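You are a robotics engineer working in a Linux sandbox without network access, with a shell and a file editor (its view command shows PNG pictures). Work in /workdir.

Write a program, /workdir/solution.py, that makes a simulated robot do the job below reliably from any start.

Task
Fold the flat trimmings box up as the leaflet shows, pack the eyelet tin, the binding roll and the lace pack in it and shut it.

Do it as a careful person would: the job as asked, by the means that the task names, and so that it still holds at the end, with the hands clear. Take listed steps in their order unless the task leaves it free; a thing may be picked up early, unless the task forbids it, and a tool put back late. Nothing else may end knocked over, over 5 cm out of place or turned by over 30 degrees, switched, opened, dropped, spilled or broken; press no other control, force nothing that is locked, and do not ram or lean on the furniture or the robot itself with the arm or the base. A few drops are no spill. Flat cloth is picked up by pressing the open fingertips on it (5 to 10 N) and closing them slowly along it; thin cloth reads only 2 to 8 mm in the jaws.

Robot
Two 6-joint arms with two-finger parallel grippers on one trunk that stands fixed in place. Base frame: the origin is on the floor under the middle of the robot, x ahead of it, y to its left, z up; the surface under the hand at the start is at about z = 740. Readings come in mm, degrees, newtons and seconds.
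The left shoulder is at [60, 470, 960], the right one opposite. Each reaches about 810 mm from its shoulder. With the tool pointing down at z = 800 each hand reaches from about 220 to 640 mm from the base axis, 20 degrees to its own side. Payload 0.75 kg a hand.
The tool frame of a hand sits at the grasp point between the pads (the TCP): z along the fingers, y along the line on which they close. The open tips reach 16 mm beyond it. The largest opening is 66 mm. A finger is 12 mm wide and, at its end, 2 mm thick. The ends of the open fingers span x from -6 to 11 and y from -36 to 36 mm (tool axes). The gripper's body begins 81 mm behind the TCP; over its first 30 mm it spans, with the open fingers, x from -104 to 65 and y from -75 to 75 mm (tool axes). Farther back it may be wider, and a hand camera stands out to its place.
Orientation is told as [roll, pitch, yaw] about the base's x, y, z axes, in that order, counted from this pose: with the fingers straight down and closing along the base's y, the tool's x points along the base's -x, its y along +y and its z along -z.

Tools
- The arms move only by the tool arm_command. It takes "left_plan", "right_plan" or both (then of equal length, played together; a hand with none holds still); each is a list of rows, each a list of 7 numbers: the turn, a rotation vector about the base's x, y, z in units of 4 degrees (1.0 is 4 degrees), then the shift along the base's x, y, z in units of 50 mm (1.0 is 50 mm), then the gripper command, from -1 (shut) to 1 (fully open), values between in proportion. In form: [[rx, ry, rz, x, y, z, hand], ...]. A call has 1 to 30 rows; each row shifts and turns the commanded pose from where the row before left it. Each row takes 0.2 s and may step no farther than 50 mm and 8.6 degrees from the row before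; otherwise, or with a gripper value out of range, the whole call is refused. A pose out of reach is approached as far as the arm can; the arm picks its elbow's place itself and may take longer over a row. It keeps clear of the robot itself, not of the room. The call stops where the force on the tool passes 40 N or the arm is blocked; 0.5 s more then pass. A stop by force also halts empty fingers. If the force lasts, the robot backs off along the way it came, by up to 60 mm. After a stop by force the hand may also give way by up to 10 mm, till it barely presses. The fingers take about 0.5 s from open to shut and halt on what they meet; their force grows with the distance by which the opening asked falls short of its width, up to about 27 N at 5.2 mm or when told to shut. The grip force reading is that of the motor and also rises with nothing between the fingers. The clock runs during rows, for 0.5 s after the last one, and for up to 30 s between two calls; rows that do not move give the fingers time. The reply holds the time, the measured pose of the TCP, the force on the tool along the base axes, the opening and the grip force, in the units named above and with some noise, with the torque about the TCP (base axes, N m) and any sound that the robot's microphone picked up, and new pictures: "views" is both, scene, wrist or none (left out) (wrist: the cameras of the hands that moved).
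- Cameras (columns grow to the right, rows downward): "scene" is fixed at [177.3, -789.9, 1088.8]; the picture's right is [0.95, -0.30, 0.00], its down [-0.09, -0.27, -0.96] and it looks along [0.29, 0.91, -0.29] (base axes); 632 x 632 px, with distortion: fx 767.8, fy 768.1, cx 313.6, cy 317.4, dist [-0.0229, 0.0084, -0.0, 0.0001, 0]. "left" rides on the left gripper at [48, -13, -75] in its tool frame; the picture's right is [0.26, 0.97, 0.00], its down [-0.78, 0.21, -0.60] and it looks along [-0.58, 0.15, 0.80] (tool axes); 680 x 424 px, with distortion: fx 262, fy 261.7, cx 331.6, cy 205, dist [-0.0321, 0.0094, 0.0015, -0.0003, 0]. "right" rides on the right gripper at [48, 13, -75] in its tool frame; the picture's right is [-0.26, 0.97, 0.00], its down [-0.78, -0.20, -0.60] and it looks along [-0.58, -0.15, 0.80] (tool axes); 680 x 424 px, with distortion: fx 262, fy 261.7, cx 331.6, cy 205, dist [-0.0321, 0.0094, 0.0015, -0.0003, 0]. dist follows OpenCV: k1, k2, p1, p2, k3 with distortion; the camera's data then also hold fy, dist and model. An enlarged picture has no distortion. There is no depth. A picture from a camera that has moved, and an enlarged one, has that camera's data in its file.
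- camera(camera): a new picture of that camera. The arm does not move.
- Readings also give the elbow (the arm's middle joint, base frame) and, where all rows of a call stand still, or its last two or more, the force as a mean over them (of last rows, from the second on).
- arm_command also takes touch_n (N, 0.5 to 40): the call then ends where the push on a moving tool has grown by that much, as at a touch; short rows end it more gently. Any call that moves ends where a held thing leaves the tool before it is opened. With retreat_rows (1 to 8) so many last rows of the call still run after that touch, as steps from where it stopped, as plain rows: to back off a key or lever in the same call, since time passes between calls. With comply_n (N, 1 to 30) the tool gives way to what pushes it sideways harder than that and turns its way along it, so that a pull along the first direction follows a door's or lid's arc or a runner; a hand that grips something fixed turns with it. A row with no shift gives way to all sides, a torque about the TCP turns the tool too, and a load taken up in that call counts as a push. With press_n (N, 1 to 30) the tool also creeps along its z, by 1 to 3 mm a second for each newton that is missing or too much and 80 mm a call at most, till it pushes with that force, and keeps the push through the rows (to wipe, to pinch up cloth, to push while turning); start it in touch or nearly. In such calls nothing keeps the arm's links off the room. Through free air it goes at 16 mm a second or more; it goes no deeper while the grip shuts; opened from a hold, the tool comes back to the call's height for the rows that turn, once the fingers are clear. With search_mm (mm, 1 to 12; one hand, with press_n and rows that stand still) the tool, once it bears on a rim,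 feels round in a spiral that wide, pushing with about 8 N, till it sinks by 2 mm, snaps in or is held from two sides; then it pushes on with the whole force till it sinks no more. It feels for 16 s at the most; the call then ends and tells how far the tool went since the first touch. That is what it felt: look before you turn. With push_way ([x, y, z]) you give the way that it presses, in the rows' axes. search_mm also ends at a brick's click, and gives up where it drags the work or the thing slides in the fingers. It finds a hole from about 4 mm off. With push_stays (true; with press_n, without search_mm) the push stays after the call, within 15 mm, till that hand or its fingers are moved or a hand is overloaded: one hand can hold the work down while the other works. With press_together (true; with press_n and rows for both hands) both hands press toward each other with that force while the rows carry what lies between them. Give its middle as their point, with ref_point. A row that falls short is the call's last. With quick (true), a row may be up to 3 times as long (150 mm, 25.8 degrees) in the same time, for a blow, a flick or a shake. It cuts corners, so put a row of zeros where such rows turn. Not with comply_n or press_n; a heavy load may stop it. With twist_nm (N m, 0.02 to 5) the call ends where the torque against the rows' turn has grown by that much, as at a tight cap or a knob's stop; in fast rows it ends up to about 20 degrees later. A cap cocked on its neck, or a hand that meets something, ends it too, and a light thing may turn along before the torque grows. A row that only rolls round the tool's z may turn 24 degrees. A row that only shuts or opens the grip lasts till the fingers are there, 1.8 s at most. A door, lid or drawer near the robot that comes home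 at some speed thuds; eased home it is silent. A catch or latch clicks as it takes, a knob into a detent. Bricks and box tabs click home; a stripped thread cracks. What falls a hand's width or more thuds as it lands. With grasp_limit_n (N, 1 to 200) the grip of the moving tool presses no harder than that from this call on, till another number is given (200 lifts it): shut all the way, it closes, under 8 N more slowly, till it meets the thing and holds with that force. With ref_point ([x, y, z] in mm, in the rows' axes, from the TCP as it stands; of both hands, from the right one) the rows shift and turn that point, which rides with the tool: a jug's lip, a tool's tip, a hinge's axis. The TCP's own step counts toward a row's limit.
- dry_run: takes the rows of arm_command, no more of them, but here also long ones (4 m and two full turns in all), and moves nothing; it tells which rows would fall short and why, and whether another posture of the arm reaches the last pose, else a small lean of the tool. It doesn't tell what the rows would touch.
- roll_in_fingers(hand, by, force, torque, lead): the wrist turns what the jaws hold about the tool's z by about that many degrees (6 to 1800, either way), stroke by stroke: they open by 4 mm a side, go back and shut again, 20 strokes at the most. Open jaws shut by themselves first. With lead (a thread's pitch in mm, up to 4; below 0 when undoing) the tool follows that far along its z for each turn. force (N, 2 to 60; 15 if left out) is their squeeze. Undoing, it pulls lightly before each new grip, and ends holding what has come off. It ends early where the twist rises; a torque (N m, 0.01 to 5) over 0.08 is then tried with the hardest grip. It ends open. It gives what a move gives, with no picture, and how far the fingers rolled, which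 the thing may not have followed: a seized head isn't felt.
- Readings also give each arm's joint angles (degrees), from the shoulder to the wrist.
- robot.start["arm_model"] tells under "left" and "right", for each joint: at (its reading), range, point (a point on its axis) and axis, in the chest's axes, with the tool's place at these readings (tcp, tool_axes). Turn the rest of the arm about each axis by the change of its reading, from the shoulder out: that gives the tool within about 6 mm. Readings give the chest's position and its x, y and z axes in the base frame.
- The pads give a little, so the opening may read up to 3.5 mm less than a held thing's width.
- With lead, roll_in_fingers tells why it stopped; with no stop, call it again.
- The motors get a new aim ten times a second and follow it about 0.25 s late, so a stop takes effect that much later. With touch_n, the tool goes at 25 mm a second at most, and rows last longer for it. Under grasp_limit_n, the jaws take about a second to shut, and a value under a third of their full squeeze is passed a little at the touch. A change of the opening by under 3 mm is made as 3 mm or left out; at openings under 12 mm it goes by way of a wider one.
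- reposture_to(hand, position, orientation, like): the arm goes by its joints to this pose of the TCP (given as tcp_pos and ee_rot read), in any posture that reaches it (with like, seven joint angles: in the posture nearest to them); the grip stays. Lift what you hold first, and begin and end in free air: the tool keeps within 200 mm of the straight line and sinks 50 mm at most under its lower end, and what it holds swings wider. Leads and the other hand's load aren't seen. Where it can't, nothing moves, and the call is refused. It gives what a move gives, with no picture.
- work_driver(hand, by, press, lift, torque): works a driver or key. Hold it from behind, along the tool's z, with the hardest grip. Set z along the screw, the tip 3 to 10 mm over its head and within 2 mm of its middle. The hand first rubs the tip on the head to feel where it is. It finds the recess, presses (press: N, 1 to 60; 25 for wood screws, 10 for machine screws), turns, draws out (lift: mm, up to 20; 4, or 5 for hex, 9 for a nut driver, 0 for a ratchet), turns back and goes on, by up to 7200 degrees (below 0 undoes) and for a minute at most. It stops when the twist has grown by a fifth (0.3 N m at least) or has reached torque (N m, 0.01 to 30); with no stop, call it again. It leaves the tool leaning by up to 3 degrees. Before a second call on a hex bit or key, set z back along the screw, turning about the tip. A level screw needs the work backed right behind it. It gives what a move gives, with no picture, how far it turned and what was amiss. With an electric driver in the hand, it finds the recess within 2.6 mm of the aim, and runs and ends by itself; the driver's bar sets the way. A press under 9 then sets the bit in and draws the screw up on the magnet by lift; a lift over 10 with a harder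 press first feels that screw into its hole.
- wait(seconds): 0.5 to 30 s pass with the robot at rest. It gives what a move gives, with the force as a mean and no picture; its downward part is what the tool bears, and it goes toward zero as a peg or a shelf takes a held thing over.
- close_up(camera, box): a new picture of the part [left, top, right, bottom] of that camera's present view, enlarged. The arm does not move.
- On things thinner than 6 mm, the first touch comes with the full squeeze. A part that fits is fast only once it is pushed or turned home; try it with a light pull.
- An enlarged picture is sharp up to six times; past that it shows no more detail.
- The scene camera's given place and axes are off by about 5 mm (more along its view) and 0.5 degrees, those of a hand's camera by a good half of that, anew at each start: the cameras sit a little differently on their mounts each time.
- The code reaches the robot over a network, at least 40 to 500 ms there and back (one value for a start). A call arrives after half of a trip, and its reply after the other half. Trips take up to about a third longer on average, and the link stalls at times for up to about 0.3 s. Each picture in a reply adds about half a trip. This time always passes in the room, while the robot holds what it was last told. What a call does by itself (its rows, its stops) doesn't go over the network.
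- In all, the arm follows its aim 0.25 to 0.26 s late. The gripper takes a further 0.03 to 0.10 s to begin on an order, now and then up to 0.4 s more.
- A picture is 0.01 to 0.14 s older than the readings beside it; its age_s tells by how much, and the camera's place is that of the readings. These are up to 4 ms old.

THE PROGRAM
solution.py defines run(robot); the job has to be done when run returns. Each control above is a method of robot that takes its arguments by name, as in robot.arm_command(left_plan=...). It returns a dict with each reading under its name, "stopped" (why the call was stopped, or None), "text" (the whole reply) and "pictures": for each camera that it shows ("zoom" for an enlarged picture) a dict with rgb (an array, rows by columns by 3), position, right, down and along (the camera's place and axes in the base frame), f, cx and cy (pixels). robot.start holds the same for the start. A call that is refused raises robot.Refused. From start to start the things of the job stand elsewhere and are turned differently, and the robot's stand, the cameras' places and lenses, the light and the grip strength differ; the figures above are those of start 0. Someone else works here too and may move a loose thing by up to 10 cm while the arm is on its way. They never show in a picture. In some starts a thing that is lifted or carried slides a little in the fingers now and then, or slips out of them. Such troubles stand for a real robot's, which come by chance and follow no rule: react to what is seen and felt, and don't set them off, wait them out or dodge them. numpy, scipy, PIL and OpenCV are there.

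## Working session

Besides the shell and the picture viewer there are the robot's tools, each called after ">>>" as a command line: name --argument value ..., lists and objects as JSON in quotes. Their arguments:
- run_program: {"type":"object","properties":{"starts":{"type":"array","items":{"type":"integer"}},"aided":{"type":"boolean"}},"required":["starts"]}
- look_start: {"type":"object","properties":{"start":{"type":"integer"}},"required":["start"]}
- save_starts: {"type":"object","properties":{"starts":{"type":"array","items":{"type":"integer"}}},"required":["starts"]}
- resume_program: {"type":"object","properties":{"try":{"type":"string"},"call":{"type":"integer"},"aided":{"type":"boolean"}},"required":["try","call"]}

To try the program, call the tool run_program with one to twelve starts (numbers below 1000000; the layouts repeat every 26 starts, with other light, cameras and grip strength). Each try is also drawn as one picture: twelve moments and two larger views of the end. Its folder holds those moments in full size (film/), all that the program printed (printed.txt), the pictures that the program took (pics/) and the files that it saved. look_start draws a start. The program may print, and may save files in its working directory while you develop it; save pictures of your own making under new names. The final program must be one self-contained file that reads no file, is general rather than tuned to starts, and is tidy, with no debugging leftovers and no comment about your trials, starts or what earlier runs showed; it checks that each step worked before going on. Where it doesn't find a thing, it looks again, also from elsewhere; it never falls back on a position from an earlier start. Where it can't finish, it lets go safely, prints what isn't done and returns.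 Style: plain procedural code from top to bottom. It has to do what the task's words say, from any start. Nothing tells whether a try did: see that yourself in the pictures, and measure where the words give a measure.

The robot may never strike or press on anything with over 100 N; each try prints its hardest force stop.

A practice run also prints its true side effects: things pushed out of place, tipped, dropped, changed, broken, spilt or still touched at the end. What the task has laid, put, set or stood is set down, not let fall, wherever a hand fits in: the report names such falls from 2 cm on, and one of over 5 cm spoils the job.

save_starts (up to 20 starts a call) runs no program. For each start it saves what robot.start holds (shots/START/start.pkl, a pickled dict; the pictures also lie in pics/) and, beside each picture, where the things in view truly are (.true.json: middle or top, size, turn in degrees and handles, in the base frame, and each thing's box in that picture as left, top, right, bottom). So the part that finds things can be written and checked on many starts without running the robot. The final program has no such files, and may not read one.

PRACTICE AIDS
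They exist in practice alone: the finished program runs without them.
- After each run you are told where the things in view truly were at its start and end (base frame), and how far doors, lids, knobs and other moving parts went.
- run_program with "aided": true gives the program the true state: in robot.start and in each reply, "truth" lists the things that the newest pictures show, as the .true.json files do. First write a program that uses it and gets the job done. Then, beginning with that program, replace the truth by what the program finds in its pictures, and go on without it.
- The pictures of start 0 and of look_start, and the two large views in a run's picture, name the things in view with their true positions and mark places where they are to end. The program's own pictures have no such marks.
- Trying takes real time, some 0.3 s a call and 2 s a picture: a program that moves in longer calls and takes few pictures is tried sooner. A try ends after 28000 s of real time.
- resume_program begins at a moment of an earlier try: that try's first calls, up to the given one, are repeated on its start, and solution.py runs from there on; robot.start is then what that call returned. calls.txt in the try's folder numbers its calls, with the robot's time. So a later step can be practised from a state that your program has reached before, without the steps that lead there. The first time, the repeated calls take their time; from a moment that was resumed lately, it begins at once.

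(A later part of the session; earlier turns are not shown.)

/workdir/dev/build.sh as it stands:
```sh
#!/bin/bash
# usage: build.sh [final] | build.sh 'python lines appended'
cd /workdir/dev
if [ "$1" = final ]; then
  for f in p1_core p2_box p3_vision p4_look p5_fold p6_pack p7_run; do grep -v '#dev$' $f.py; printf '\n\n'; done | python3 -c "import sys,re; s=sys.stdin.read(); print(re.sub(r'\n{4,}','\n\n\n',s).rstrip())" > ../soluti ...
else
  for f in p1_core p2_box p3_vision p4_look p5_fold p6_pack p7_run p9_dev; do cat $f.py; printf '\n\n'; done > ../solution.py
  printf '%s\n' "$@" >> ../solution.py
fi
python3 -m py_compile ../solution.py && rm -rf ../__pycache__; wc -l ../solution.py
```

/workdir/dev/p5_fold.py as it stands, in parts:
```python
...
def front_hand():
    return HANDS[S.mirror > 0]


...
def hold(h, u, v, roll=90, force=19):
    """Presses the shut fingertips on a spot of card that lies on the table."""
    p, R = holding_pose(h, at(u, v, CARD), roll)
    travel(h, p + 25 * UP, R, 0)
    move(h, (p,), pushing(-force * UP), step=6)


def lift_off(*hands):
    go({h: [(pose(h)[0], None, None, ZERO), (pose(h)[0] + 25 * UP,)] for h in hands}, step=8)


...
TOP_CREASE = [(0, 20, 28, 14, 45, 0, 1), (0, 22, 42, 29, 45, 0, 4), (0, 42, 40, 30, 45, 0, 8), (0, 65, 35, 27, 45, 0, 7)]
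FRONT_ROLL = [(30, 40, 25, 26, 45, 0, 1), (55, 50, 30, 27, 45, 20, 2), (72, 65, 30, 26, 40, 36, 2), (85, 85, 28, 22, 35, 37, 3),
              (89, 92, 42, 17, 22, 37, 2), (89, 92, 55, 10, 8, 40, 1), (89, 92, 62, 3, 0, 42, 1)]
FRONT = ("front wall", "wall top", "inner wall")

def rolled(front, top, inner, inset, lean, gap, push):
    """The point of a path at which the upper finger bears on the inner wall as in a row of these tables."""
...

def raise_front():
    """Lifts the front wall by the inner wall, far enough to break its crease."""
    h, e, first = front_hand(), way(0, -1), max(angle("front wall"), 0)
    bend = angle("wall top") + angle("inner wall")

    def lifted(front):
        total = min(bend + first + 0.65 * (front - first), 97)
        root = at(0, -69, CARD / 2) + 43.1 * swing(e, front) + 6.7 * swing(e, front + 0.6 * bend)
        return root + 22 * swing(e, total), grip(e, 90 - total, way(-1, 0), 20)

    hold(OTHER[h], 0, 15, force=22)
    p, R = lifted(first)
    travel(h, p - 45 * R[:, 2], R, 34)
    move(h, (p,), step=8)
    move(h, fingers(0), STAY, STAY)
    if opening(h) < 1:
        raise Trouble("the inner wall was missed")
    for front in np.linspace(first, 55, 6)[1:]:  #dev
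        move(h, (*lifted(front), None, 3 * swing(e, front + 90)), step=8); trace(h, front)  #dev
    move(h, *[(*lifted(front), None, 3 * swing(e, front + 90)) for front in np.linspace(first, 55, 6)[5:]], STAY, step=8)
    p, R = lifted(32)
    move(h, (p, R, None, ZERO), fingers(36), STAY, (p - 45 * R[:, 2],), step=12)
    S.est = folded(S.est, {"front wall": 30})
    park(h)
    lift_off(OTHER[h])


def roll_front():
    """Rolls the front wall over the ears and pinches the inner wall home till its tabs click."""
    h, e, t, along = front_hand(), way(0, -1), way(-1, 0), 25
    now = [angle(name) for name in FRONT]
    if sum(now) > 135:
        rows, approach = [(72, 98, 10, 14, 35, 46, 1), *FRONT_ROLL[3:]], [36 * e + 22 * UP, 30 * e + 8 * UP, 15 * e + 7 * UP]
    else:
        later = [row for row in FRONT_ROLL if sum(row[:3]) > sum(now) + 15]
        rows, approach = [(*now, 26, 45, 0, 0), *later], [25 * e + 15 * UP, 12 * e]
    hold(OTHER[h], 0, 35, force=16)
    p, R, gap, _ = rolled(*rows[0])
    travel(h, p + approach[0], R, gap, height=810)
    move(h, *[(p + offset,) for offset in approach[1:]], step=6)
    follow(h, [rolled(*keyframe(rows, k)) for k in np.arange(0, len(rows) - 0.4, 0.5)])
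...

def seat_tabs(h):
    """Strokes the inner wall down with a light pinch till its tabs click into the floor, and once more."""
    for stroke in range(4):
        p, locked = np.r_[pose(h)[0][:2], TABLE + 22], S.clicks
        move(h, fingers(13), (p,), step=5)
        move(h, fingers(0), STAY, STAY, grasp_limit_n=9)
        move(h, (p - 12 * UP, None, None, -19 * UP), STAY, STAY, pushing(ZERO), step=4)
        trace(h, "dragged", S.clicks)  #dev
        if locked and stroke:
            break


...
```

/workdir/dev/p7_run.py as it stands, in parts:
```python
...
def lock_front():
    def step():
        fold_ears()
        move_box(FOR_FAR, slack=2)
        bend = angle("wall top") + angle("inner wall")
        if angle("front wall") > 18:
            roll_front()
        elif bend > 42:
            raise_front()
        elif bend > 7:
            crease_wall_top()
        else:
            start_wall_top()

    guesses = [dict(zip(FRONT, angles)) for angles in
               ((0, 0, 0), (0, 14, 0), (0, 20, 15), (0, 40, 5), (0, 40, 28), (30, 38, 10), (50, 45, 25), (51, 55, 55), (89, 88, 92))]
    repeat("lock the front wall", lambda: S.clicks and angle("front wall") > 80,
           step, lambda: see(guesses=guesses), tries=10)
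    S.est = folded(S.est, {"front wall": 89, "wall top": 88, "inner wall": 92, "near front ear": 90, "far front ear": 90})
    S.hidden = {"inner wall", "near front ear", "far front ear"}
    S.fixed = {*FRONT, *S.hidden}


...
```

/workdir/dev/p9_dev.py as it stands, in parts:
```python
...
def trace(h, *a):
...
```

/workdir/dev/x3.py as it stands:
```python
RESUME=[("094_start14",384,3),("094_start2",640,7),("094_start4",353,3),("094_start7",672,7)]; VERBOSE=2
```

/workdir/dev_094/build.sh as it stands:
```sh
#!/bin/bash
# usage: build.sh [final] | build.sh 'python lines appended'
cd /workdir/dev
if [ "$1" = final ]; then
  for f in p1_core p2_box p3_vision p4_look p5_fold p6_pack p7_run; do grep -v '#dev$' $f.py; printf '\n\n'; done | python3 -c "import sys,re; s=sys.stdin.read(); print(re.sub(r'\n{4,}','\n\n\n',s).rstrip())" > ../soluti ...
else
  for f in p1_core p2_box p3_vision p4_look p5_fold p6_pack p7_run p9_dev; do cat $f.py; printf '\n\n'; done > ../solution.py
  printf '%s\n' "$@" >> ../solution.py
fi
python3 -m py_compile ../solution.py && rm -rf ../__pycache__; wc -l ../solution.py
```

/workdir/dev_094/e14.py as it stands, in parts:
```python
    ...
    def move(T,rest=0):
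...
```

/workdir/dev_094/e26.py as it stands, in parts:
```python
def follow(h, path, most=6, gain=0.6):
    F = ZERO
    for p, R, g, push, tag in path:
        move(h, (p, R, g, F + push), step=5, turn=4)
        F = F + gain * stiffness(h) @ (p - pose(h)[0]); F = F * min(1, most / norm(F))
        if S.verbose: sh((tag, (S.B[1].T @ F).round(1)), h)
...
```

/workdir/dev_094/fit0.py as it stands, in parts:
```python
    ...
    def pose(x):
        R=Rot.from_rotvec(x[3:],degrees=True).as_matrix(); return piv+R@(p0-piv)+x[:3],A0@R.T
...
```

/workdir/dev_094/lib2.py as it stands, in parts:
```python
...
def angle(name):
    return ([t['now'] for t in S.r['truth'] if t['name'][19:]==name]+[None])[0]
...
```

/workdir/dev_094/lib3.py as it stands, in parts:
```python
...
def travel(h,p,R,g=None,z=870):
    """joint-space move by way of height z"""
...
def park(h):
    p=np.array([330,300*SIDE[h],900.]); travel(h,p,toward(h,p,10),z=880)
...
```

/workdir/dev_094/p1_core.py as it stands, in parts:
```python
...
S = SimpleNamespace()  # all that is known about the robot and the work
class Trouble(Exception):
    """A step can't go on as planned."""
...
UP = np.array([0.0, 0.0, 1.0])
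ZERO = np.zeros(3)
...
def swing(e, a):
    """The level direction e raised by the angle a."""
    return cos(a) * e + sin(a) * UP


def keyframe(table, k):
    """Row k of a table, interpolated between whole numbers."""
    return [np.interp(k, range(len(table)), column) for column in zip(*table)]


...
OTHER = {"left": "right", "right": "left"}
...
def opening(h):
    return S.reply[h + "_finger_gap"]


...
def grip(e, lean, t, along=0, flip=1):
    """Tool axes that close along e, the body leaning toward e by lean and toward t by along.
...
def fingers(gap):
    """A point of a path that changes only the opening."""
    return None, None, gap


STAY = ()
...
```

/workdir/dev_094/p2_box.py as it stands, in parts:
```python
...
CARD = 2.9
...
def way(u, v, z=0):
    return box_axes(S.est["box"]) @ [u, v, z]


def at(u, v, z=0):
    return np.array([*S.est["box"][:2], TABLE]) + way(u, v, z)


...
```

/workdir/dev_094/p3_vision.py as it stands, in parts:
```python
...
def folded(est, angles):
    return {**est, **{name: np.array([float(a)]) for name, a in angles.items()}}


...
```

```bash
cd /workdir/dev && cat p4_look.py p6_pack.py; cat st.py; cat fake.py
```

```text
# ---------------------------------------------------------------- the table and the things

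PACK, TIN, ROLL = "lace pack", "eyelet tin", "binding roll"
THING_HEIGHT = 17
WIDTH = {PACK: 28, TIN: 51, ROLL: 50}
PACK_LENGTH = 90
COLOURED_AREA = {PACK: 2400, TIN: 1650, ROLL: 1900}


def find_table(views):
    """The x of the table's front edge and the y of its right and left ends: sharp steps, beside which the views disagree."""
    x, y = np.arange(140, 640, 2.0), np.arange(-680, 680, 2.0)
    maps = np.ma.masked_invalid([[table_map(view, layer, x, y, outside=np.nan) for layer in (np.log(view.light), 2 * view.warmth)]
                                 for view in views])

    def edginess(maps):
        def usual(values):
            return np.ma.median(np.ma.median(abs(values).sum(1), axis=0), axis=0).filled(0)

        discord = ndimage.maximum_filter1d(np.minimum(usual(maps - np.ma.median(maps, axis=0)), 0.3), 13)
        return np.pad(usual(maps[..., 4:] - maps[..., :-4]), 2) * discord

    front = x[np.argmax(edginess(maps[:, :, abs(y) < 330][:, :, ::4]) * (x > 170) * (x < 400))]
    ends = edginess(maps[..., x > front][..., ::4].swapaxes(2, 3))
    return front, y[np.argmax(ends * (y < -260))], y[np.argmax(ends * (y > 260))]


def coloured(view, name):
    if name == PACK:
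        return (view.warmth > 0.7) & (view.green > 0.26)
    if name == ROLL:
        return (view.warmth > 0.35) & (view.green < -0.16)
    return (view.warmth < -0.3) & (view.light > 0.3)


def sight(view, name, base=0, least=0.75):
    """Where a thing that stands at this height over the table shows in a view: x, y and the turn of its long axis."""
    cell = 1.5
    x, y = np.arange(S.front - 8, 800, cell), np.arange(S.ends[0] - 8, S.ends[1] + 8, cell)
    layer, footprint = coloured(view, name).astype(np.float32), True
    for z in [THING_HEIGHT] if name == TIN else [0, THING_HEIGHT]:
        patch = cv2.morphologyEx((table_map(view, layer, x, y, TABLE + base + z) > 0.5).astype(np.uint8), cv2.MORPH_CLOSE, disc(7))
        outlines = cv2.findContours(patch, cv2.RETR_EXTERNAL, cv2.CHAIN_APPROX_SIMPLE)[0]
        if not outlines:
            return None
        footprint = footprint & cv2.fillConvexPoly(0 * patch, cv2.convexHull(max(outlines, key=cv2.contourArea)), 1)
    points = np.argwhere(footprint)[:, ::-1] * cell + [x[0], y[0]]
    S.ratio = len(points) * cell**2 / COLOURED_AREA[name]  #dev
    if not least < len(points) * cell**2 / COLOURED_AREA[name] < 1.35:
        return None
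    return np.r_[points.mean(0), azimuth(np.linalg.eigh(np.cov(points.T))[1][:, 1])]


def locate(views, name, **options):
    """The sighting of a thing that agrees best with the others, or None."""
    sightings = [found for view in views if (found := sight(view, name, **options)) is not None]
    return min(sightings, key=lambda a: sum(norm(a[:2] - b[:2]) for b in sightings), default=None)


# ---------------------------------------------------------------- looking

CAMERAS = (*HANDS, "scene")
SURVEYS = [(105, 35, 400, 0), (150, 20, 360, 70), (80, 25, 400, 30)]  # azimuth, zenith angle, distance, spin
CALIBRATION_VIEWS = [(40, 200, 180, 12, 400, 90), (0, 0, 170, 10, 340, 0), (0, 40, 180, 25, 300, -90), (0, 0, 90, 20, 300, 140),
                     (-20, 60, -120, 30, 280, 90), (0, 0, 200, 35, 330, 90), (0, 0, 70, 45, 300, 60), (0, 0, 70, 45, 300, -60)]


def aimed(h, target, az, zenith, distance, spin):
    """Tip and tool axes with which the hand's camera, so far from the target, sees it just past the fingers."""
    e = rz(az * SIDE[h])[:, 0]
    R = grip(e, zenith, rz(-90 * SIDE[h]) @ -e) @ rz(spin * SIDE[h]) @ ry(14)
    return target + distance * swing(e, 90 - zenith) + R @ (TIP - [48, -13 * SIDE[h], -75]), R


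def park(h, survey=0):
    """Takes the hand up to where its camera overlooks the box."""
    points = box_points()
    target = np.clip((points.min(0) + points.max(0)) / 2, [380, -60, TABLE], [480, 60, TABLE + 40])
    p, R = aimed(h, target + [0, 25 * SIDE[h], 0], *SURVEYS[survey])
    if h not in S.idle or norm(p - S.goal[h][0]) > 40 or norm(turn_between(R, S.goal[h][1])) > 5:
        travel(h, p, R, 66, height=930)
    S.idle.add(h)


def overview(survey=0):
    for h in HANDS:
        park(h, survey)
    return [full_view(camera) for camera in CAMERAS]


def find_blank():
    """Finds the blank, and from many views of it how far the joints and cameras are off their readings."""
    for survey in range(len(SURVEYS)):
        views = overview(survey)
        S.est["box"] = search_blank(views)
        S.mirror = 1 if abs(S.est["box"][2]) < 90 else -1
        for h in HANDS:
            for x, y, *view in CALIBRATION_VIEWS:
                p, R = aimed(h, np.array([440 + x, (60 + y) * SIDE[h] + at(0, 57)[1] / 2, TABLE]), *view)
                if room(h, p, R, 66) > -3:
                    travel(h, p, R, 66, height=860)
                    views.append(full_view(h))
            park(h)
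        corners = {h: find_tip_corners(h, views) for h in HANDS}
        S.est = refine(views, S.est, CALIBRATION, (50, 40, 30, 20, 12, 7, 4, 3, 3),
                       lambda est: np.ravel([own_picture(h, est, TIP_CORNERS) - corners[h] for h in HANDS]) / 0.7)
        for h in HANDS:
            S.goal[h] = [*pose(h), ZERO]
        report("blank", views)  #dev
        if agreement(views, S.est)[0] > 0.72:
            return views
    raise Trouble("the blank was not found")


def fit_views(views, folds, guesses=()):
    """Takes over the fit to these views if it is a good one."""
    def doubtful(est):
        return [name for name in FOLDS if name not in S.fixed and (found := agreement(views, est, [name]))[0] < 0.25 and found[1] > 25]

    est = fit_box(views, S.est, folds, guesses)
    if doubts := doubtful(est):
        note("doubts", doubts)  #dev
        est = max(est, fit_box(views, est, doubts), key=lambda trial: agreement(views, trial)[0])
    if good := agreement(views, est)[0] > 0.55:
        S.est = est
    report("see" if good else "BAD", views, est)  #dev
    return good


def see(*folds, guesses=()):
    """Looks at the box, also from elsewhere if need be, and brings its estimate up to date; the named folds have moved."""
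    for h in HANDS:
        park(h)
    S.views = [close_view(camera, box_points(), 40) for camera in CAMERAS]
    if fit_views(S.views, folds, guesses):
        return
    for survey in (1, 2, 0):
        S.views = overview(survey)
        if fit_views(S.views, folds, guesses):
            return
    raise Trouble("the box can't be made out")


def note_things(views):
    """Takes over the places of those things that the views show, and tells which they are."""
    seen = {name: found for name in WIDTH if (found := locate(views, name)) is not None}
    S.things.update(seen)
    return seen


def find_thing(name):
    """Looks for a thing from all sides of the box and then over both ends of the table."""
    for survey in range(len(SURVEYS)):
        if name in note_things(overview(survey)):
            return
    for x, y in ((420, 300), (540, 240), (340, 380)):
        for h in HANDS:
            travel(h, *aimed(h, np.array([x, y * SIDE[h], TABLE]), 170, 20, 340, 0), 66, height=930)
            if name in note_things([full_view(h)]):
                return
    raise Trouble(f"the {name} was not found")
# ---------------------------------------------------------------- moving the things

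def outline_of(name, place):
    """Spheres (x, y, z, radius) that hold a thing at a place (x, y, turn)."""
    spread = np.linspace(-1, 1, 5) * (PACK_LENGTH - WIDTH[PACK] + 8) / 2 if name == PACK else [0]
    return np.array([(*(place[:2] + s * rz(place[2])[:2, 0]), TABLE + 8, WIDTH[name] / 2 + (name == PACK)) for s in spread])


def others_than(name):
    return np.concatenate([outline_of(other, S.things[other]) for other in S.things if other != name] + [[[0, 0, 0, 0]]])


def is_inside(p):
    u, v, _ = in_box(np.r_[p[:2], TABLE])
    return abs(u) < 88 and abs(v) < 66


def route(place, target):
    """The stops (x, y, lift) on a thing's way: low over the table and round the lid, high only over the box's wall."""
    stops = [(place, 28), (target, 28)]
    if is_inside(target) and not is_inside(place):
        (_, v, _), (u_end, v_end, _) = in_box(np.r_[place[:2], 0]), in_box(np.r_[target[:2], 0])
        detour = [at(u_end, -125)] if v < -100 else [at(185, min(v, 260)), at(185, 130)] * int(v > 130) + [at(148, v_end)]
        stops = [(place, 28), *[(p, 28) for p in detour], (detour[-1], 54), (target, 54)]
    return np.array([(*p[:2], lift) for p, lift in [(place, CARD * is_inside(place)), *stops, (target, CARD * is_inside(target))]])


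def carrying(stops, R, gap, swivel):
    """The hand's poses at these stops; it has done its turn before it crosses the wall."""
    z = 3.5 + corner_rise(R) + abs(R[2, 1]) * gap / 2
    offset = np.r_[R[:2, 2] * (10 - z), TABLE + z]
    lengths = np.cumsum(np.r_[0, norm(np.diff(stops[:, :2], axis=0), axis=1)])
    turns = [rz(swivel * t) for t in np.clip(lengths / (lengths[max(2, len(stops) - 4)] + 1e-6), 0, 1)]
    return [(p + T @ offset, T @ R) for p, T in zip(stops, turns)]


def finely(path, step=50, swivel=30):
    """A path of poses with more poses in between; its turns are about the vertical."""
    poses = path[:1]
    for (a, A), (b, B) in zip(path, path[1:]):
        spin = turn_between(A, B)
        poses += [(a + (b - a) * t, turn(*spin * t) @ A) for t in np.linspace(0, 1, int(max(norm(b - a) / step, norm(spin) / swivel)) + 2)[1:]]
    return poses


def plan_grasp(name, target, closings):
    """The best way to take a thing to a target, where the fingers are to close along one of those azimuths.

    Returns its score, the hand, its axes and opening at the thing and its turn on the way."""
    place = S.things[name]
    h, stops = "left" if (place[1] + target[1]) > 0 else "right", route(place, target)
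    obstacles = np.r_[np.c_[box_points(), np.full(len(box_points()), 2)], others_than(name)]
    obstacles = obstacles[obstacles[:, 2] > TABLE + 6]

    def grasp(along, lean, flip, start, end):
        e, skew = rz(start)[:, 0], abs(cos(start - place[2])) if name == PACK else 0
        gap = min(66, WIDTH[name] + (10 if is_inside(place) else 20) + 25 * skew)
        return grip(e, lean, np.cross(UP, e), along, flip), gap, wrap(end - start)

    def score(*option):
        R, gap, swivel = grasp(*option)
        path = carrying(stops, R, gap, swivel)
        worst = min(room(h, *path[1]), room(h, *path[-2]))
        if worst > -3:
            way_there = finely(path[1:])
            jump = abs(np.diff([joints_for(h, *x)[5] for x in way_there])).max()
            worst = min(worst, 90 - jump, *[room(h, *x) for x in way_there], apart(balls(h, *path[0], gap), obstacles) + 2)
            if worst > -3:
                worst = min(worst, *[apart(balls(h, *x, WIDTH[name] + 7), obstacles) + 6 for x in way_there])
        return worst

    if name == PACK:
        options = [(along, lean, flip, place[2] + side + skew, end) for along in (0, 10, 20, 30, 38) for lean in (0, 8, -8, 14, -14)
                   for skew in (0, 12, -12, 24, -24) for side in (90, -90) for flip in (1, -1) for end in closings]
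        options.sort(key=lambda x: x[0] + 3 * abs(x[1]) + 200 * abs(cos(x[3] - place[2])))
    else:
        options = [(along, 0, flip, end + swivel, end) for along in (0, 10, 20, 30, 38) for swivel in sorted(range(-150, 151, 15), key=abs)
                   for flip in (1, -1) for end in closings]
    option = choose(options, score, 3)
    note("grasp", name, option, score(*option))  #dev
    return score(*option), h, *grasp(*option)


def pick_up(name, target, closings):
    """Takes a thing, after a last look at it from just above; tells the hand and its path to the target."""
    for _ in range(4):
        _, h, R, gap, swivel = plan_grasp(name, target, closings)
        before = S.things[name]
        travel(h, carrying(route(before, target), R, gap, swivel)[0][0] - 75 * R[:, 2], R, 66, height=850)
        found = sight(full_view(h), name, CARD * is_inside(before))
        note("hover", name, before, found, S.truth.get(name, {}).get("centre"))  #dev
        if found is None:
            find_thing(name)
            continue
        S.things[name] = found
        if norm(found[:2] - before[:2]) < 10 and (name != PACK or abs(sin(found[2] - before[2])) < 0.12):
            break
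    else:
        raise Trouble(f"the {name} doesn't stay put")
    (p, _), *path = carrying(route(found, target), R, gap, swivel)
    move(h, (p + 22 * UP, R, gap), step=15)
    settle(h)
    glide(h, p)
    if pose(h)[0][2] > p[2] + 5:
        raise Trouble(f"a finger has come down on the {name}")
    S.held = h
    move(h, fingers(0), STAY, STAY, STAY, grasp_limit_n=16)
    note("took", name, opening(h), pose(h)[0] - p)  #dev
    if abs(opening(h) - WIDTH[name] + 1) > 5:
        raise Trouble(f"the {name} was missed")
    return h, path


def bring(name, target, closings):
    """Carries a thing to a target and sets it down."""
    h, (lifted, *on_the_way, above, (down, R)) = pick_up(name, target, closings)
    move(h, lifted, step=6)
    for poses in (on_the_way, [above]):
        if poses:
            move(h, *poses, step=15)
            settle(h)
    move(h, (down + 12 * UP,), step=6)
    glide(h, down)
    move(h, pushing(-2 * UP), STAY)
    note("set", name, opening(h), pose(h)[0] - down)  #dev
    if abs(opening(h) - WIDTH[name]) > 8:
        raise Trouble(f"the {name} has slipped out")
    S.held, S.things[name] = None, np.r_[target[:2], azimuth(R[:, 1]) + 90]
    move(h, fingers(WIDTH[name] + 7), STAY, pushing(ZERO), (pose(h)[0] + 60 * UP,), step=8, grasp_limit_n=200)


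def work_area(first):
    """Points of the table that the box covers at this station, at the later ones and on the way to them."""
    flat = np.concatenate(list(COVER.values()))
    points, box = [], S.est["box"]
    for index, place in list(enumerate(stations()))[first:]:
        if index >= FOR_LID:
            flat = flat[flat[:, 1] > -90]
        shift = np.r_[place[:2] - box[:2], wrap(place[2] - box[2])]
        points += [flat @ box_axes(box + shift * t).T + [*(box + shift * t)[:2], TABLE] for t in np.linspace(0.15, 1, 4)]
        box = place
    return np.concatenate(points)


def put_aside(name, area):
    """Sets a thing on the nearest free spot of its side of the table, within easy reach."""
    place = S.things[name]
    h, blocked = "left" if place[1] > 0 else "right", np.r_[area, box_points()]

    def cost(spot):
        outline = outline_of(name, spot)
        margin = min(outline[:, 0].min() - S.front, outline[:, 1].min() - S.ends[0], S.ends[1] - outline[:, 1].max()) - outline[0, 3]
        shortfall = max(0, 52 - apart(outline, blocked), 35 - apart(outline, others_than(name)), 2 * (20 - margin))
        return 30 * shortfall + norm(spot[:2] - place[:2]) + max(0, spot[0] - 480)

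    yaws = (0, 45 * SIDE[h], -45 * SIDE[h]) if name == PACK else (0,)
    spots = [np.array([x, y * SIDE[h], yaw]) for x in range(330, 561, 15) for y in range(200, 451, 15) for yaw in yaws]
    spot = min(spots, key=cost)
    note("aside", name, place, spot, cost(spot))  #dev
    bring(name, spot, [spot[2] + 90, spot[2] - 90] if name == PACK else range(-180, 180, 45))
    find_thing(name)


def slot(name):
    """A thing's place in the box: the pack lies along the wall on the right, the tin and the roll beside it."""
    if name == PACK:
        return at(0, -20 if S.mirror > 0 else 30)
    return at(36 if name == TIN else -36, 26 if S.mirror > 0 else -20)


def is_packed(name):
    place = S.things[name]
    askew = name == PACK and abs(rz(place[2])[:, 0] @ way(0, 1)) > 0.3
    return norm(place[:2] - slot(name)[:2]) < 13 and not askew


def pack(name):
    across = [90] if name == PACK else [0, 20, -20, 35, -35]
    closings = [azimuth(way(1, 0)) + skew + side for skew in across for side in (0, 180)]
    if plan_grasp(name, slot(name), closings)[0] < -1 and not is_inside(S.things[name]):
        put_aside(name, box_points())
    bring(name, slot(name), closings)
import sys
exec(''.join(open(f).read()+'\n' for f in ('p1_core.py','p2_box.py','p3_vision.py','p4_look.py','p5_fold.py','p6_pack.py','p7_run.py','p9_dev.py')))
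from PIL import Image
def note(*a): print(*[plain(x) for x in a])
def load(run,n):
    S.hidden=set()
    vars(S).update(pickle.load(open(f'/workdir/runs/{run}/state{n}.pkl','rb')))
def load_views(run,n):
    load(run,n); v,est,S.truth=pickle.load(open(f'/workdir/runs/{run}/views{n}.pkl','rb')); return [study(c,p) for c,p in v]
def parts(h,p,R,gap=0,other=None):
    q,mine=joints_for(h,p,R),balls(h,p,R,gap); x,_,z=(mine[8:,:3]-mine[8:,3:]).T
    return np.array([65-q[1],q[4]-17,120-q[4],166-abs(q[5]),166-abs(q[3]),z.min()-TABLE-20,np.maximum(x-TRUNK[0],z-TRUNK[1]).min(),99 if other is None else (apart(mine,other)-8)/2])
def draw(view,est):
    im=cv2.resize(view.picture['rgb'],None,fx=2,fy=2,interpolation=cv2.INTER_CUBIC); e=match_edges(view,est,3)
    if e:
        for xy,c,f,m in zip(e.xy,e.cut,e.found,e.miss): cv2.circle(im,tuple(int(v*16+4) for v in xy),12,(255,0,0) if not f or abs(m)>1.8 else (0,255,255) if c else (0,255,0),-1,cv2.LINE_AA,3)
    return im
def show(ims,cols,w,out='/tmp/m.png'):
    ims=[cv2.resize(m,(w,int(m.shape[0]*w/m.shape[1])),interpolation=cv2.INTER_AREA) for m in ims]; rows=[ims[i:i+cols] for i in range(0,len(ims),cols)]
    W=np.zeros((sum(max(m.shape[0] for m in r) for r in rows),w*cols,3),np.uint8); y=0
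    for r in rows:
        for i,m in enumerate(r): W[y:y+m.shape[0],i*w:i*w+w]=m
        y+=max(m.shape[0] for m in r)
    Image.fromarray(W).save(out)
import sys, json, glob, inspect
exec(''.join(open(f).read()+'\n' for f in ('p1_core.py','p2_box.py','p3_vision.py','p4_look.py','p5_fold.py','p6_pack.py','p7_run.py','p9_dev.py')))
QUIET=len(sys.argv)>2 and sys.argv[2]=='q'
def note(*a):
    if not QUIET: print(S.calls,*[plain(x) for x in a])
    elif a[0] in SHOW: print('|',S.what,*[plain(x) for x in a],end=' ')
    if a[0]=='==': S.what=''.join(w[0] for w in a[1].split())
SHOW=('choose','travel','TROUBLE','GAVE UP')+tuple(sys.argv[3].split(',')) if len(sys.argv)>3 else ('choose','travel','TROUBLE','GAVE UP')
if len(sys.argv)>4: exec(sys.argv[4])
def save(force=False): pass
def report(*a): pass
def call(name,**k):
    S.calls+=1; S.rows+=len(k.get('left_plan',k.get('right_plan',[])))
    if name=='arm_command' and 'seat_tabs' in stack(): S.clicks=1
    return {'stopped':None}
def stack():
    f=sys._getframe(); n=[]
    while f: n.append(f.f_code.co_name); f=f.f_back
    return n
def read_joints(h): return joints_for(h,*S.goal[h][:2])
def opening(h):
    n=stack()
    if S.gap[h]>0: return S.gap[h]
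    if 'lift_edge' in n: return 45
    if 'pick_up' in n or 'bring' in n:
        f=sys._getframe()
        while 'name' not in f.f_locals: f=f.f_back
        return WIDTH[f.f_locals['name']]-1
    return 3
def overview(survey=0):
    for h in HANDS: park(h,survey)
    S.pics+=3; return []
def see(*a,**k): overview(); S.views=[]
def note_things(v): return S.things
def full_view(c): S.pics+=1
def close_view(*a): S.pics+=1
def overlap(v,e): return e['lid'][0]
def fit_views(*a): return True
def sight(v,name,*a): return S.things[name]
def find_everything():
    T={x['name']:x for f in glob.glob(f'../shots/{I}/pics/*.true.json') for x in json.load(open(f))['things']}
    for h in HANDS:
        S.goal[h]=[home(h),DOWNWARD,ZERO]; S.bias[h]=np.zeros(6); S.command[h]=read_joints(h)
    overview()
    b=T['flat trimmings box']; S.est['box']=np.array([*b['centre'][:2],b['yaw']]); S.mirror=1 if abs(b['yaw'])<90 else -1
    S.front=TABLES.get(I,(260,0))[0]; S.ends=[TABLES.get(I,(260,20))[1]+s*430 for s in (-1,1)]
    S.things={n:np.array([*T[n]['centre'][:2],T[n]['yaw']]) for n in WIDTH if n in T}
    print(I,S.mirror,end=' '); overview()
TABLES={2:(214,-46),3:(268,0),8:(314,100),11:(264,-4),14:(316,-50),15:(314,-47)}
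for I in eval(sys.argv[1]):
    S.calls=S.rows=S.pics=0; S.stage=0; RP={h+'_gripper_force':0 for h in HANDS}; S.what=''; t=time.time()
    run(SimpleNamespace(start=RP))
    if not QUIET: print('calls',S.calls,'rows',S.rows,'pics',S.pics,'cpu',round(time.time()-t))
```

```bash
cd /workdir/dev && python3 - <<'EOF'
s=open('p5_fold.py').read()
a=s.index('FRONT_ROLL = ['); b=s.index('FRONT = ("front wall"')
s=s[:a]+'''FRONT_ROLL = [(68, 37, 18, 27, 45, 46, 2), (83, 50, 22, 26, 45, 44, 3), (87, 72, 30, 22, 38, 37, 3), (89, 90, 40, 17, 24, 36, 2),
              (89, 92, 55, 10, 8, 40, 1), (89, 92, 62, 3, 0, 42, 1)]
'''+s[b:]
a=s.index('def raise_front'); b=s.index('def seat_tabs')
s=s[:a]+'''def raise_front():
    """Lifts the front wall by the inner wall till it stands; from there it springs half way back."""
    h, e, first = front_hand(), way(0, -1), max(angle("front wall"), 0)
    bend = angle("wall top") + angle("inner wall")

    def lifted(front):
        total = min(bend + first + 0.65 * (front - first), 97)
        root = at(0, -69, CARD / 2) + 43.1 * swing(e, front) + 6.7 * swing(e, front + 0.6 * (total - front))
        return root + 22 * swing(e, total), grip(e, 90 - total, way(-1, 0), 20)

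    hold(OTHER[h], 40, 15, force=22)
    p, R = lifted(first)
    travel(h, p - 45 * R[:, 2], R, 34)
    move(h, (p,), step=8)
    move(h, fingers(0), STAY, STAY)
    if opening(h) < 1:
        raise Trouble("the inner wall was missed")
    for front in np.linspace(first, 88, 9)[1:]:  #dev
        move(h, (*lifted(front), None, 3 * swing(e, front + 90)), step=8); trace(h, front)  #dev
    move(h, *[(*lifted(front), None, 3 * swing(e, front + 90)) for front in np.linspace(first, 88, 9)[8:]], STAY, STAY, step=8)
    trace(h, "top")  #dev
    p, R = lifted(52)
    move(h, (*lifted(70), None, ZERO), (p, R), fingers(36), STAY, (p - 45 * R[:, 2],), step=12)
    S.est = folded(S.est, {"front wall": 48, "wall top": 25, "inner wall": 14})
    park(h)
    lift_off(OTHER[h])


def roll_front():
    """Rolls the front wall over the ears and pinches the inner wall home till its tabs click."""
    h, e, t, along = front_hand(), way(0, -1), way(-1, 0), 25
    now = [angle(name) for name in FRONT]
    rows = [(*now, 26, 45, 46, 0), *[row for row in FRONT_ROLL if sum(row[:3]) > min(sum(now) + 15, 180)]]
    hold(OTHER[h], 0, 35, force=16)
    p, R, gap, _ = rolled(*rows[0])
    out = swing(e, sum(now) - 90)
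    travel(h, p + 22 * out + 8 * UP, R, gap, height=810)
    move(h, (p + 10 * out,), step=6)
    follow(h, [rolled(*keyframe(rows, k)) for k in np.arange(0, len(rows) - 0.4, 0.5)])
    move(h, (at(0, -65.7, 9), grip(e, 0, t, along), 42, ZERO))
    for _ in range(4):
        move(h, fingers(0), *[STAY] * 7)
        trace(h, "pinch", S.clicks)  #dev
        if opening(h) < 10:
            break
    if 4 < opening(h) < 10:
        seat_tabs(h)
    move(h, fingers(max(30, opening(h) + 8)), STAY, (pose(h)[0] + 60 * UP,), step=10, grasp_limit_n=200)
    S.est = folded(S.est, dict(zip(FRONT, (89, 88, 92))))
    park(h)
    lift_off(OTHER[h])


'''+s[b:]
open('p5_fold.py','w').write(s)
s=open('p7_run.py').read()
s=s.replace('if angle("front wall") > 18:','if angle("front wall") > 35:')
s=s.replace('(30, 38, 10), (50, 45, 25), (51, 55, 55)','(25, 35, 20), (48, 25, 14), (50, 45, 25), (51, 55, 55)')
s=s.replace('tries=10)','tries=TRIES)')
open('p7_run.py','w').write(s)
EOF
grep -n "pinch" ../runs/094_start0/log.txt ../runs/094_start3/log.txt ../runs/09[5-9]_start14/log.txt | head; tail -30 ../runs/100_start14/log.txt | cut -c1-200; grep -n "" ../runs/094_start14/calls.txt | sed -n 384p
./build.sh "$(cat x3.py); TRIES=4"
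```

```text
../runs/098_start14/log.txt:32:458 r pinch 0 [ 0 -66 7] err [0 -1 -2] g 0.0 fw=-0 wt=36 iw=26 ns=86 fs=82 nfe=86 ffe=86 [396 -21 24]
652 r [-1 1 1] [ 3 -70 56] [ 2 -98 32] err [2 -6 1] g 36.3 fw=20 wt=105 iw=28 ns=86 fs=82 nfe=94 ffe=94 [403 -26 25]
654 r [-1 3 0] [ 5 -64 52] [ 4 -93 30] err [5 -9 1] g 36.3 fw=18 wt=115 iw=31 ns=85 fs=82 nfe=100 ffe=98 [403 -26 25]
656 r [-1 3 0] [ 3 -51 43] [ 3 -81 22] err [3 -4 0] g 36.3 fw=12 wt=127 iw=38 ns=85 fs=82 nfe=106 ffe=105 [403 -26 25]
658 r [-1 3 0] [ 1 -43 38] [ 1 -74 21] err [1 3 1] g 36.3 fw=12 wt=128 iw=39 ns=84 fs=81 nfe=109 ffe=107 [403 -26 25]
660 r [-1 2 -1] [ 0 -39 34] [ 0 -72 20] err [0 6 3] g 36.1 fw=13 wt=128 iw=40 ns=84 fs=81 nfe=109 ffe=108 [403 -26 25]
662 r [0 1 -1] [-1 -36 28] [-1 -73 18] err [-1 8 1] g 38.8 fw=10 wt=131 iw=42 ns=84 fs=81 nfe=107 ffe=106 [403 -26 25]
664 r [0 0 -1] [-2 -36 22] [-1 -74 16] err [-1 9 1] g 38.6 fw=8 wt=132 iw=42 ns=84 fs=81 nfe=105 ffe=104 [403 -26 25]
666 r [0 -1 -1] [-1 -40 16] [ 0 -81 13] err [0 4 -1] g 41.4 fw=3 wt=135 iw=43 ns=84 fs=81 nfe=101 ffe=100 [403 -27 25]
668 r [0 -1 -1] [ 1 -45 13] [ 1 -86 12] err [1 -1 0] g 41.4 fw=-0 wt=135 iw=42 ns=84 fs=81 nfe=98 ffe=98 [403 -27 25]
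670 r [0 -1 -1] [ 1 -45 12] [ 1 -87 12] err [1 -1 0] g 41.4 fw=-0 wt=135 iw=42 ns=84 fs=81 nfe=98 ffe=98 [403 -27 25]
673 r pinch 0 [ 4 -75 10] err [ 4 -10 1] g 0.0 fw=1 wt=143 iw=38 ns=84 fs=80 nfe=105 ffe=93 [403 -26 25]
677 r dragged 0 [ 2 -76 10] err [-2 0 0] g 0.0 fw=2 wt=143 iw=39 ns=83 fs=76 nfe=105 ffe=87 [403 -26 25]
681 r dragged 0 [ 0 -76 10] err [-2 0 0] g 0.0 fw=2 wt=143 iw=39 ns=83 fs=74 nfe=105 ffe=87 [403 -26 25]
685 r dragged 0 [ 0 -77 11] err [-1 -1 1] g 0.0 fw=3 wt=143 iw=39 ns=83 fs=74 nfe=106 ffe=87 [403 -27 25]
689 r dragged 0 [-2 -77 11] err [-2 0 1] g 0.0 fw=3 wt=143 iw=38 ns=83 fs=73 nfe=106 ffe=87 [403 -27 25]
696 doubts (inner wall)
696 see agree 0.78 [404.7 -25.7 24.7] [0.7 1.3 -0.3] fw=-2/8 wt=42/141 iw=119/39 nfe=87/108 fs=72
696 == lock the front wall
701 TROUBLE the inner wall was missed
708 see agree 0.76 [405.2 -26.2 24.7] [1.2 1.8 -0.3] fw=-3/8 wt=46/141 iw=120/39 nfe=84/108
708 == lock the front wall
713 TROUBLE the inner wall was missed
720 see agree 0.76 [406. -27. 24.7] [1. 1. -0.3] fw=-3/8 wt=49/141 iw=121/39 nfe=85/108
720 == lock the front wall
725 TROUBLE the inner wall was missed
732 see agree 0.77 [407.2 -28.4 24.7] [1.2 1.6 -0.3] fw=-3/8 wt=53/141 iw=121/39 nfe=85/108
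732 == lock the front wall
737 TROUBLE the inner wall was missed
744 see agree 0.78 [408.7 -30.3 24.7] [0.7 1.7 -0.3] fw=-2/8 wt=56/141 iw=120/39 nfe=85/108
744 GAVE UP could not lock the front wall
384:384 734.6 s close_up
2046 ../solution.py
```

```bash
cd /workdir/dev && grep -h "pinch\|dragged" ../runs/0[6-9]*/log.txt | tail -30 | cut -c1-150 | head -20; sed -i 's/if 4 < opening(h) < 10:/if 1 < opening(h) < 10:/' p5_fold.py; ./build.sh "$(cat x3.py); TRIES=4"
```

```text
323 pinched r [  0.4 -55.9  31.2] [  0.1 -70.6  31. ] err [ 4.3  5.4 11.1] g 14.8 17.2 rfe=100 rbe=84 rs=90 fw=89 wt=98 iw=60 lfe=90 ls=90 lbe=80 [433
411 pinched r [ -2.5 -49.7  10.9] [ -2.4 -70.7  10.7] err [-0.2  7.1  1.8] g 21.0 20.0 rfe=90 rbe=81 rs=90 fw=88 wt=85 iw=79 lfe=90 ls=90 lbe=84 [403 
412 pinched r [ -2.  -55.5  10.8] [ -2.  -70.5  10.7] err [0.2 4.3 1.7] g 15.0 20.2 rfe=90 rbe=81 rs=90 fw=89 wt=74 iw=97 lfe=90 ls=90 lbe=84 [403  -9
414 pinched r [ -1.5 -61.9  10.5] [ -1.5 -70.3  10.5] err [0.8 1.3 1.5] g 8.4 19.8 rfe=90 rbe=81 rs=90 fw=90 wt=71 iw=109 lfe=90 ls=90 lbe=84 [403  -9
416 pinched r [ -1.4 -61.9  10.5] [ -1.4 -70.3  10.5] err [0.9 1.3 1.5] g 8.4 19.4 rfe=90 rbe=81 rs=90 fw=90 wt=72 iw=108 lfe=90 ls=90 lbe=84 [403  -9
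418 pinched r [ -1.9 -61.3  10.4] [ -1.9 -69.7  10.4] err [1.2 1.3 1.4] g 8.4 19.5 rfe=90 rbe=81 rs=90 fw=90 wt=72 iw=108 lfe=90 ls=90 lbe=84 [404  -9
643 pinched l [  1.3 243.8  14.8] [  1.3 241.7  15.4] err [ 1.7 -2.4  0.1] g 2.2 19.9 rfe=90 rbe=81 rlw=94 rs=90 fw=90 wt=94 iw=85 lf=73 lfe=90 ls=90 
641 pinched l [  1.8 240.   16.4] [  1.8 242.   15.9] err [ 0.8 -3.8  1. ] g 2.1 19.6 rfe=90 rbe=81 rlw=94 rs=90 fw=89 wt=87 iw=92 lf=76 lfe=90 ls=90 
403 pinched 8.4 0
435 pinched 35.5 0
474 pinched 35.2 0
514 pinched 35.2 0
553 pinched 34.5 0
608 pinched 34.6 0
647 pinched 34.9 0
475 r pinch 0 [ 1 -62 9] [ 1 -71 9] err [1 -1 0] g 8.4 fw=90 wt=79 iw=101 [422 -25 31]
480 r dragged 2 [-2 -62 6] [-2 -71 6] err [-3 0 -3] g 8.9 fw=90 wt=85 iw=95 [422 -24 31]
486 r dragged 2 [-4 -62 6] [-4 -71 6] err [-2 0 -3] g 9.1 fw=89 wt=88 iw=93 [422 -24 31]
458 r pinch 0 [ 0 -66 7] err [0 -1 -2] g 0.0 fw=-0 wt=36 iw=26 ns=86 fs=82 nfe=86 ffe=86 [396 -21 24]
462 r dragged 0 [-1 -67 7] err [-1 -1 -3] g 0.0 fw=0 wt=36 iw=26 ns=86 fs=82 nfe=86 ffe=86 [396 -21 24]
2046 ../solution.py
```

>>> resume_program --try "094_start14" --call 384 --aided true

```text
start 14: the program ran to its end; ended at 877 s after 111 calls; force stops 0; side effects: none; picture: runs/101_start14/film.png
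truly, at the start (base frame, mm): flat trimmings box middle [480.0, -144.0, 741.0], turned 19.0 degrees; eyelet tin middle [595.0, 287.0, 748.0], turned -75.0 degrees; flat trimmings box inside top [479.0, -143.0, 743.0], turned 19.0 degrees; binding roll middle [502.0, 170.0, 748.0], turned -160.0 degrees; lace pack middle [572.0, -345.0, 748.0], turned -153.0 degrees; flat trimmings box lid flap middle [396.0, 99.0, 741.0], turned to 0.0 degrees (shut 90.0, open 0.0); flat trimmings box left lid wing middle [324.0, -9.0, 741.0], turned to 0.0 degrees (shut 90.0, open 0.0); flat trimmings box lid middle [422.0, 22.0, 741.0], turned to 0.0 degrees (shut 90.0, open 0.0); flat trimmings box left side middle [373.0, -181.0, 741.0], turned to 0.0 degrees (shut 90.0, open 0.0); flat trimmings box left back ear middle [344.0, -96.0, 741.0], turned to 0.0 degrees (shut 90.0, open 0.0); flat trimmings box left front ear middle [403.0, -269.0, 741.0], turned to -0.0 degrees (shut 90.0, open 0.0); flat trimmings box right lid wing middle [519.0, 58.0, 741.0], turned to 0.0 degrees (shut 90.0, open 0.0); flat trimmings box back wall middle [450.0, -59.0, 741.0], turned to -0.0 degrees (shut 90.0, open 0.0); flat trimmings box front wall middle [509.0, -230.0, 741.0], turned to -0.0 degrees (shut 90.0, open 0.0); flat trimmings box wall top middle [517.0, -254.0, 741.0], turned to -0.0 degrees (shut 90.0, open 0.0); flat trimmings box right back ear middle [557.0, -22.0, 741.0], turned to 0.0 degrees (shut 90.0, open 0.0)
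truly, at the end (base frame, mm): flat trimmings box middle [399.0, -22.0, 741.0], turned 24.0 degrees; eyelet tin middle [595.0, 287.0, 748.0], turned -75.0 degrees; flat trimmings box inside top [398.0, -20.0, 743.0], turned 24.0 degrees; binding roll middle [477.0, 290.0, 748.0], turned -160.0 degrees; lace pack middle [572.0, -345.0, 748.0], turned -153.0 degrees; flat trimmings box wall top middle [426.0, -82.0, 785.0], turned to 82.8 degrees (shut 90.0, open 0.0); flat trimmings box left front ear middle [367.0, -108.0, 764.0], turned to 89.5 degrees (shut 90.0, open 0.0); flat trimmings box front wall middle [427.0, -85.0, 763.0], turned to 89.3 degrees (shut 90.0, open 0.0); flat trimmings box inner wall middle [424.0, -78.0, 764.0], turned to 96.2 degrees (shut 90.0, open 0.0); flat trimmings box left side middle [315.0, -59.0, 763.0], turned to 88.8 degrees (shut 90.0, open 0.0); flat trimmings box lid flap middle [293.0, 213.0, 742.0], turned to 0.3 degrees (shut 90.0, open 0.0); flat trimmings box right lid wing middle [419.0, 184.0, 742.0], turned to 0.2 degrees (shut 90.0, open 0.0); flat trimmings box right front ear middle [485.0, -55.0, 764.0], turned to 89.5 degrees (shut 90.0, open 0.0); flat trimmings box lid middle [326.0, 139.0, 742.0], turned to -0.1 degrees (shut 90.0, open 0.0); flat trimmings box left back ear middle [308.0, 14.0, 763.0], turned to 81.6 degrees (shut 90.0, open 0.0); flat trimmings box right side middle [482.0, 16.0, 763.0], turned to 88.8 degrees (shut 90.0, open 0.0)
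truly, parts that move: flat trimmings box lid flap turns from 90 (shut) to 0 (open) degrees: 0 at the start, 0 to 0.3 on the way, 0.3 at the end; flat trimmings box left lid wing turns from 90 (shut) to 0 (open) degrees: 0 at the start, 0 to 0 on the way, 0 at the end; flat trimmings box lid turns from 90 (shut) to 0 (open) degrees: 0 at the start, -0.1 to 0 on the way, -0.1 at the end; flat trimmings box left side turns from 90 (shut) to 0 (open) degrees: 0 at the start, 0 to 90.3 on the way, 88.8 at the end; flat trimmings box left back ear turns from 90 (shut) to 0 (open) degrees: 0 at the start, 0 to 81.7 on the way, 81.6 at the end; flat trimmings box left front ear turns from 90 (shut) to 0 (open) degrees: -0 at the start, -0 to 97 on the way, 89.5 at the end; flat trimmings box right lid wing turns from 90 (shut) to 0 (open) degrees: 0 at the start, 0 to 0.3 on the way, 0.2 at the end; flat trimmings box back wall turns from 90 (shut) to 0 (open) degrees: -0 at the start, -0.3 to 0.2 on the way, 0 at the end
The box is folded, packed and shut.
```

```bash
cd /workdir/dev && cat ../runs/101_start14/log.txt | cut -c1-170
```

```text
0 resume 094_start14 384 734.6 734.6
384 == lock the front wall
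390 r [0 1 0] [ 2 -167 4] err [2 -8 0] g 0.0 fw=-0 wt=2 iw=13 ns=86 fs=82 nfe=86 ffe=87 [396 -21 24]
392 r [-1 2 1] [ 1 -156 10] err [1 -3 -2] g 0.0 fw=-0 wt=6 iw=19 ns=86 fs=82 nfe=86 ffe=87 [396 -21 24]
394 r [-1 3 1] [ 1 -152 19] err [1 -8 -1] g 0.0 fw=-0 wt=10 iw=27 ns=86 fs=82 nfe=86 ffe=87 [396 -21 24]
396 r [-2 4 -1] [ 4 -147 21] err [ 4 -10 4] g 0.0 fw=-0 wt=12 iw=33 ns=86 fs=82 nfe=86 ffe=87 [396 -21 24]
398 r [-2 3 -1] [ -1 -124 14] err [-1 4 0] g 0.0 fw=0 wt=21 iw=51 ns=86 fs=82 nfe=86 ffe=87 [396 -21 24]
400 r [-1 3 0] [ -1 -124 13] err [-1 1 -2] g 0.0 fw=0 wt=22 iw=51 ns=86 fs=82 nfe=86 ffe=87 [396 -20 24]
402 r [-1 3 2] [ -1 -123 14] err [-1 0 -3] g 0.0 fw=0 wt=23 iw=51 ns=86 fs=82 nfe=86 ffe=87 [396 -20 24]
404 r [-2 3 4] [ -1 -122 14] err [-1 -2 -5] g 0.0 fw=0 wt=27 iw=50 ns=86 fs=82 nfe=86 ffe=87 [396 -20 24]
406 r [-1 3 5] [ -1 -118 17] err [-1 -2 -5] g 0.0 fw=0 wt=67 iw=48 ns=86 fs=82 nfe=86 ffe=87 [396 -20 24]
408 r [0 1 3] [ -2 -103 27] err [-2 13 5] g 0.0 fw=0 wt=82 iw=47 ns=86 fs=82 nfe=86 ffe=87 [396 -20 24]
415 see agree 0.77 [397.3 -19.8 23.9] [1.3 1.2 -0.1] wt=39 iw=27
415 == lock the front wall
422 r 12.1 [ 1 -122 34] [ 1 -124 34] err [1 -2 -3] g 1.8 fw=10 wt=41 iw=24 ns=86 fs=82 nfe=86 ffe=87 [397 -22 24]
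424 r 22.9 [ 1 -118 42] [ 1 -119 42] err [1 -3 -4] g 1.8 fw=18 wt=41 iw=22 ns=86 fs=82 nfe=86 ffe=87 [397 -22 24]
426 r 33.8 [ 1 -109 52] [ 1 -111 52] err [1 -2 -2] g 1.8 fw=32 wt=38 iw=18 ns=86 fs=82 nfe=86 ffe=87 [397 -22 24]
428 r 44.6 [ 1 -101 58] [ 1 -103 58] err [1 -3 -2] g 1.8 fw=42 wt=37 iw=17 ns=86 fs=82 nfe=86 ffe=87 [397 -22 24]
430 r 55.5 [ 1 -93 64] [ 1 -95 65] err [1 -2 -1] g 1.8 fw=54 wt=29 iw=14 ns=86 fs=82 nfe=86 ffe=87 [397 -21 24]
432 r 66.3 [ 1 -86 68] [ 1 -88 68] err [1 -3 -1] g 1.8 fw=64 wt=24 iw=11 ns=86 fs=82 nfe=86 ffe=87 [397 -21 24]
434 r 77.2 [ 1 -80 70] [ 1 -82 70] err [1 -5 -2] g 2.0 fw=72 wt=20 iw=6 ns=86 fs=82 nfe=87 ffe=87 [397 -21 24]
436 r 88.0 [ 1 -70 72] [ 1 -72 72] err [1 -3 -1] g 2.0 fw=84 wt=20 iw=-6 ns=85 fs=82 nfe=89 ffe=88 [397 -21 24]
438 r top [ 1 -68 72] [ 1 -70 72] err [1 -2 -1] g 2.0 fw=85 wt=20 iw=-6 ns=85 fs=82 nfe=89 ffe=89 [397 -21 24]
445 doubts (wall top)
445 see agree 0.76 [398.4 -20.2 23.7] [1.4 0.8 -0.3] fw=43 wt=31/37 iw=12/5
445 == lock the front wall
451 r [0 0 2] [ -1 -109 49] [ -2 -141 16] err [-2 -1 -3] g 45.8 fw=44 wt=37 iw=5 ns=85 fs=82 nfe=87 ffe=87 [397 -22 24]
453 r [0 0 2] [ 0 -94 58] [ -1 -126 26] err [0 0 -1] g 45.8 fw=57 wt=42 iw=8 ns=85 fs=82 nfe=87 ffe=87 [397 -22 24]
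455 r [0 0 2] [ 0 -77 62] [ 0 -109 29] err [0 3 0] g 45.6 fw=73 wt=45 iw=9 ns=85 fs=82 nfe=87 ffe=87 [397 -22 24]
457 r [0 0 2] [ 2 -69 64] [ 2 -101 31] err [2 0 1] g 45.6 fw=76 wt=50 iw=11 ns=85 fs=82 nfe=88 ffe=87 [397 -22 24]
459 r [0 0 2] [ 2 -60 59] [ 2 -91 28] err [2 -2 0] g 43.0 fw=79 wt=61 iw=16 ns=85 fs=82 nfe=88 ffe=87 [397 -22 24]
461 r [0 1 1] [ 3 -55 55] [ 2 -85 28] err [2 -4 0] g 40.0 fw=83 wt=67 iw=20 ns=85 fs=82 nfe=88 ffe=94 [397 -22 24]
463 r [0 1 0] [ 3 -49 52] [ 3 -78 29] err [3 -3 4] g 37.2 fw=89 wt=68 iw=22 ns=86 fs=84 nfe=95 ffe=103 [397 -22 24]
465 r [-1 1 -3] [ 5 -45 48] [ 5 -77 28] err [5 -2 6] g 37.5 fw=91 wt=71 iw=28 ns=86 fs=87 nfe=97 ffe=103 [397 -22 24]
467 r [-1 1 -3] [ 2 -42 33] [ 1 -76 17] err [2 1 0] g 37.5 fw=90 wt=95 iw=32 ns=90 fs=90 nfe=93 ffe=93 [397 -22 24]
469 r [0 1 -2] [ 0 -40 26] [ 0 -76 15] err [0 4 -1] g 37.5 fw=90 wt=97 iw=37 ns=90 fs=90 nfe=92 ffe=92 [397 -22 24]
471 r [0 0 -2] [ 0 -39 21] [ 0 -79 15] err [0 5 -1] g 40.7 fw=90 wt=98 iw=41 ns=90 fs=90 nfe=91 ffe=91 [397 -22 24]
473 r [0 0 -1] [ 0 -41 16] [ 0 -82 13] err [0 3 -1] g 40.7 fw=90 wt=98 iw=48 ns=90 fs=90 nfe=90 ffe=90 [397 -22 24]
475 r [0 -1 -1] [ 1 -44 12] [ 1 -84 12] err [1 1 0] g 40.7 fw=90 wt=98 iw=55 ns=90 fs=90 nfe=90 ffe=90 [397 -22 24]
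477 r [0 -1 0] [ 0 -44 10] [ 0 -85 10] err [0 1 -2] g 41.0 fw=89 wt=98 iw=55 ns=90 fs=90 nfe=90 ffe=90 [397 -22 24]
480 r pinch 0 [ 2 -63 12] [ 2 -71 12] err [2 -1 3] g 8.3 fw=90 wt=71 iw=109 ns=88 fs=88 nfe=90 ffe=90 [398 -21 24]
484 r dragged 2 [ 2 -63 8] [ 2 -71 8] err [1 0 -2] g 8.7 fw=90 wt=82 iw=98 ns=89 fs=89 nfe=90 ffe=90 [398 -21 24]
488 r dragged 2 [ 3 -63 10] [ 3 -72 10] err [1 0 0] g 8.5 fw=90 wt=83 iw=97 ns=89 fs=89 nfe=90 ffe=90 [398 -22 24]
495 doubts (near front ear far front ear)
495 see agree 0.80 [399.9 -20.6 24.2] [0.9 1.4 0.2] fw=88 wt=87/83 iw=92/96 fs=89 ffe=88
```

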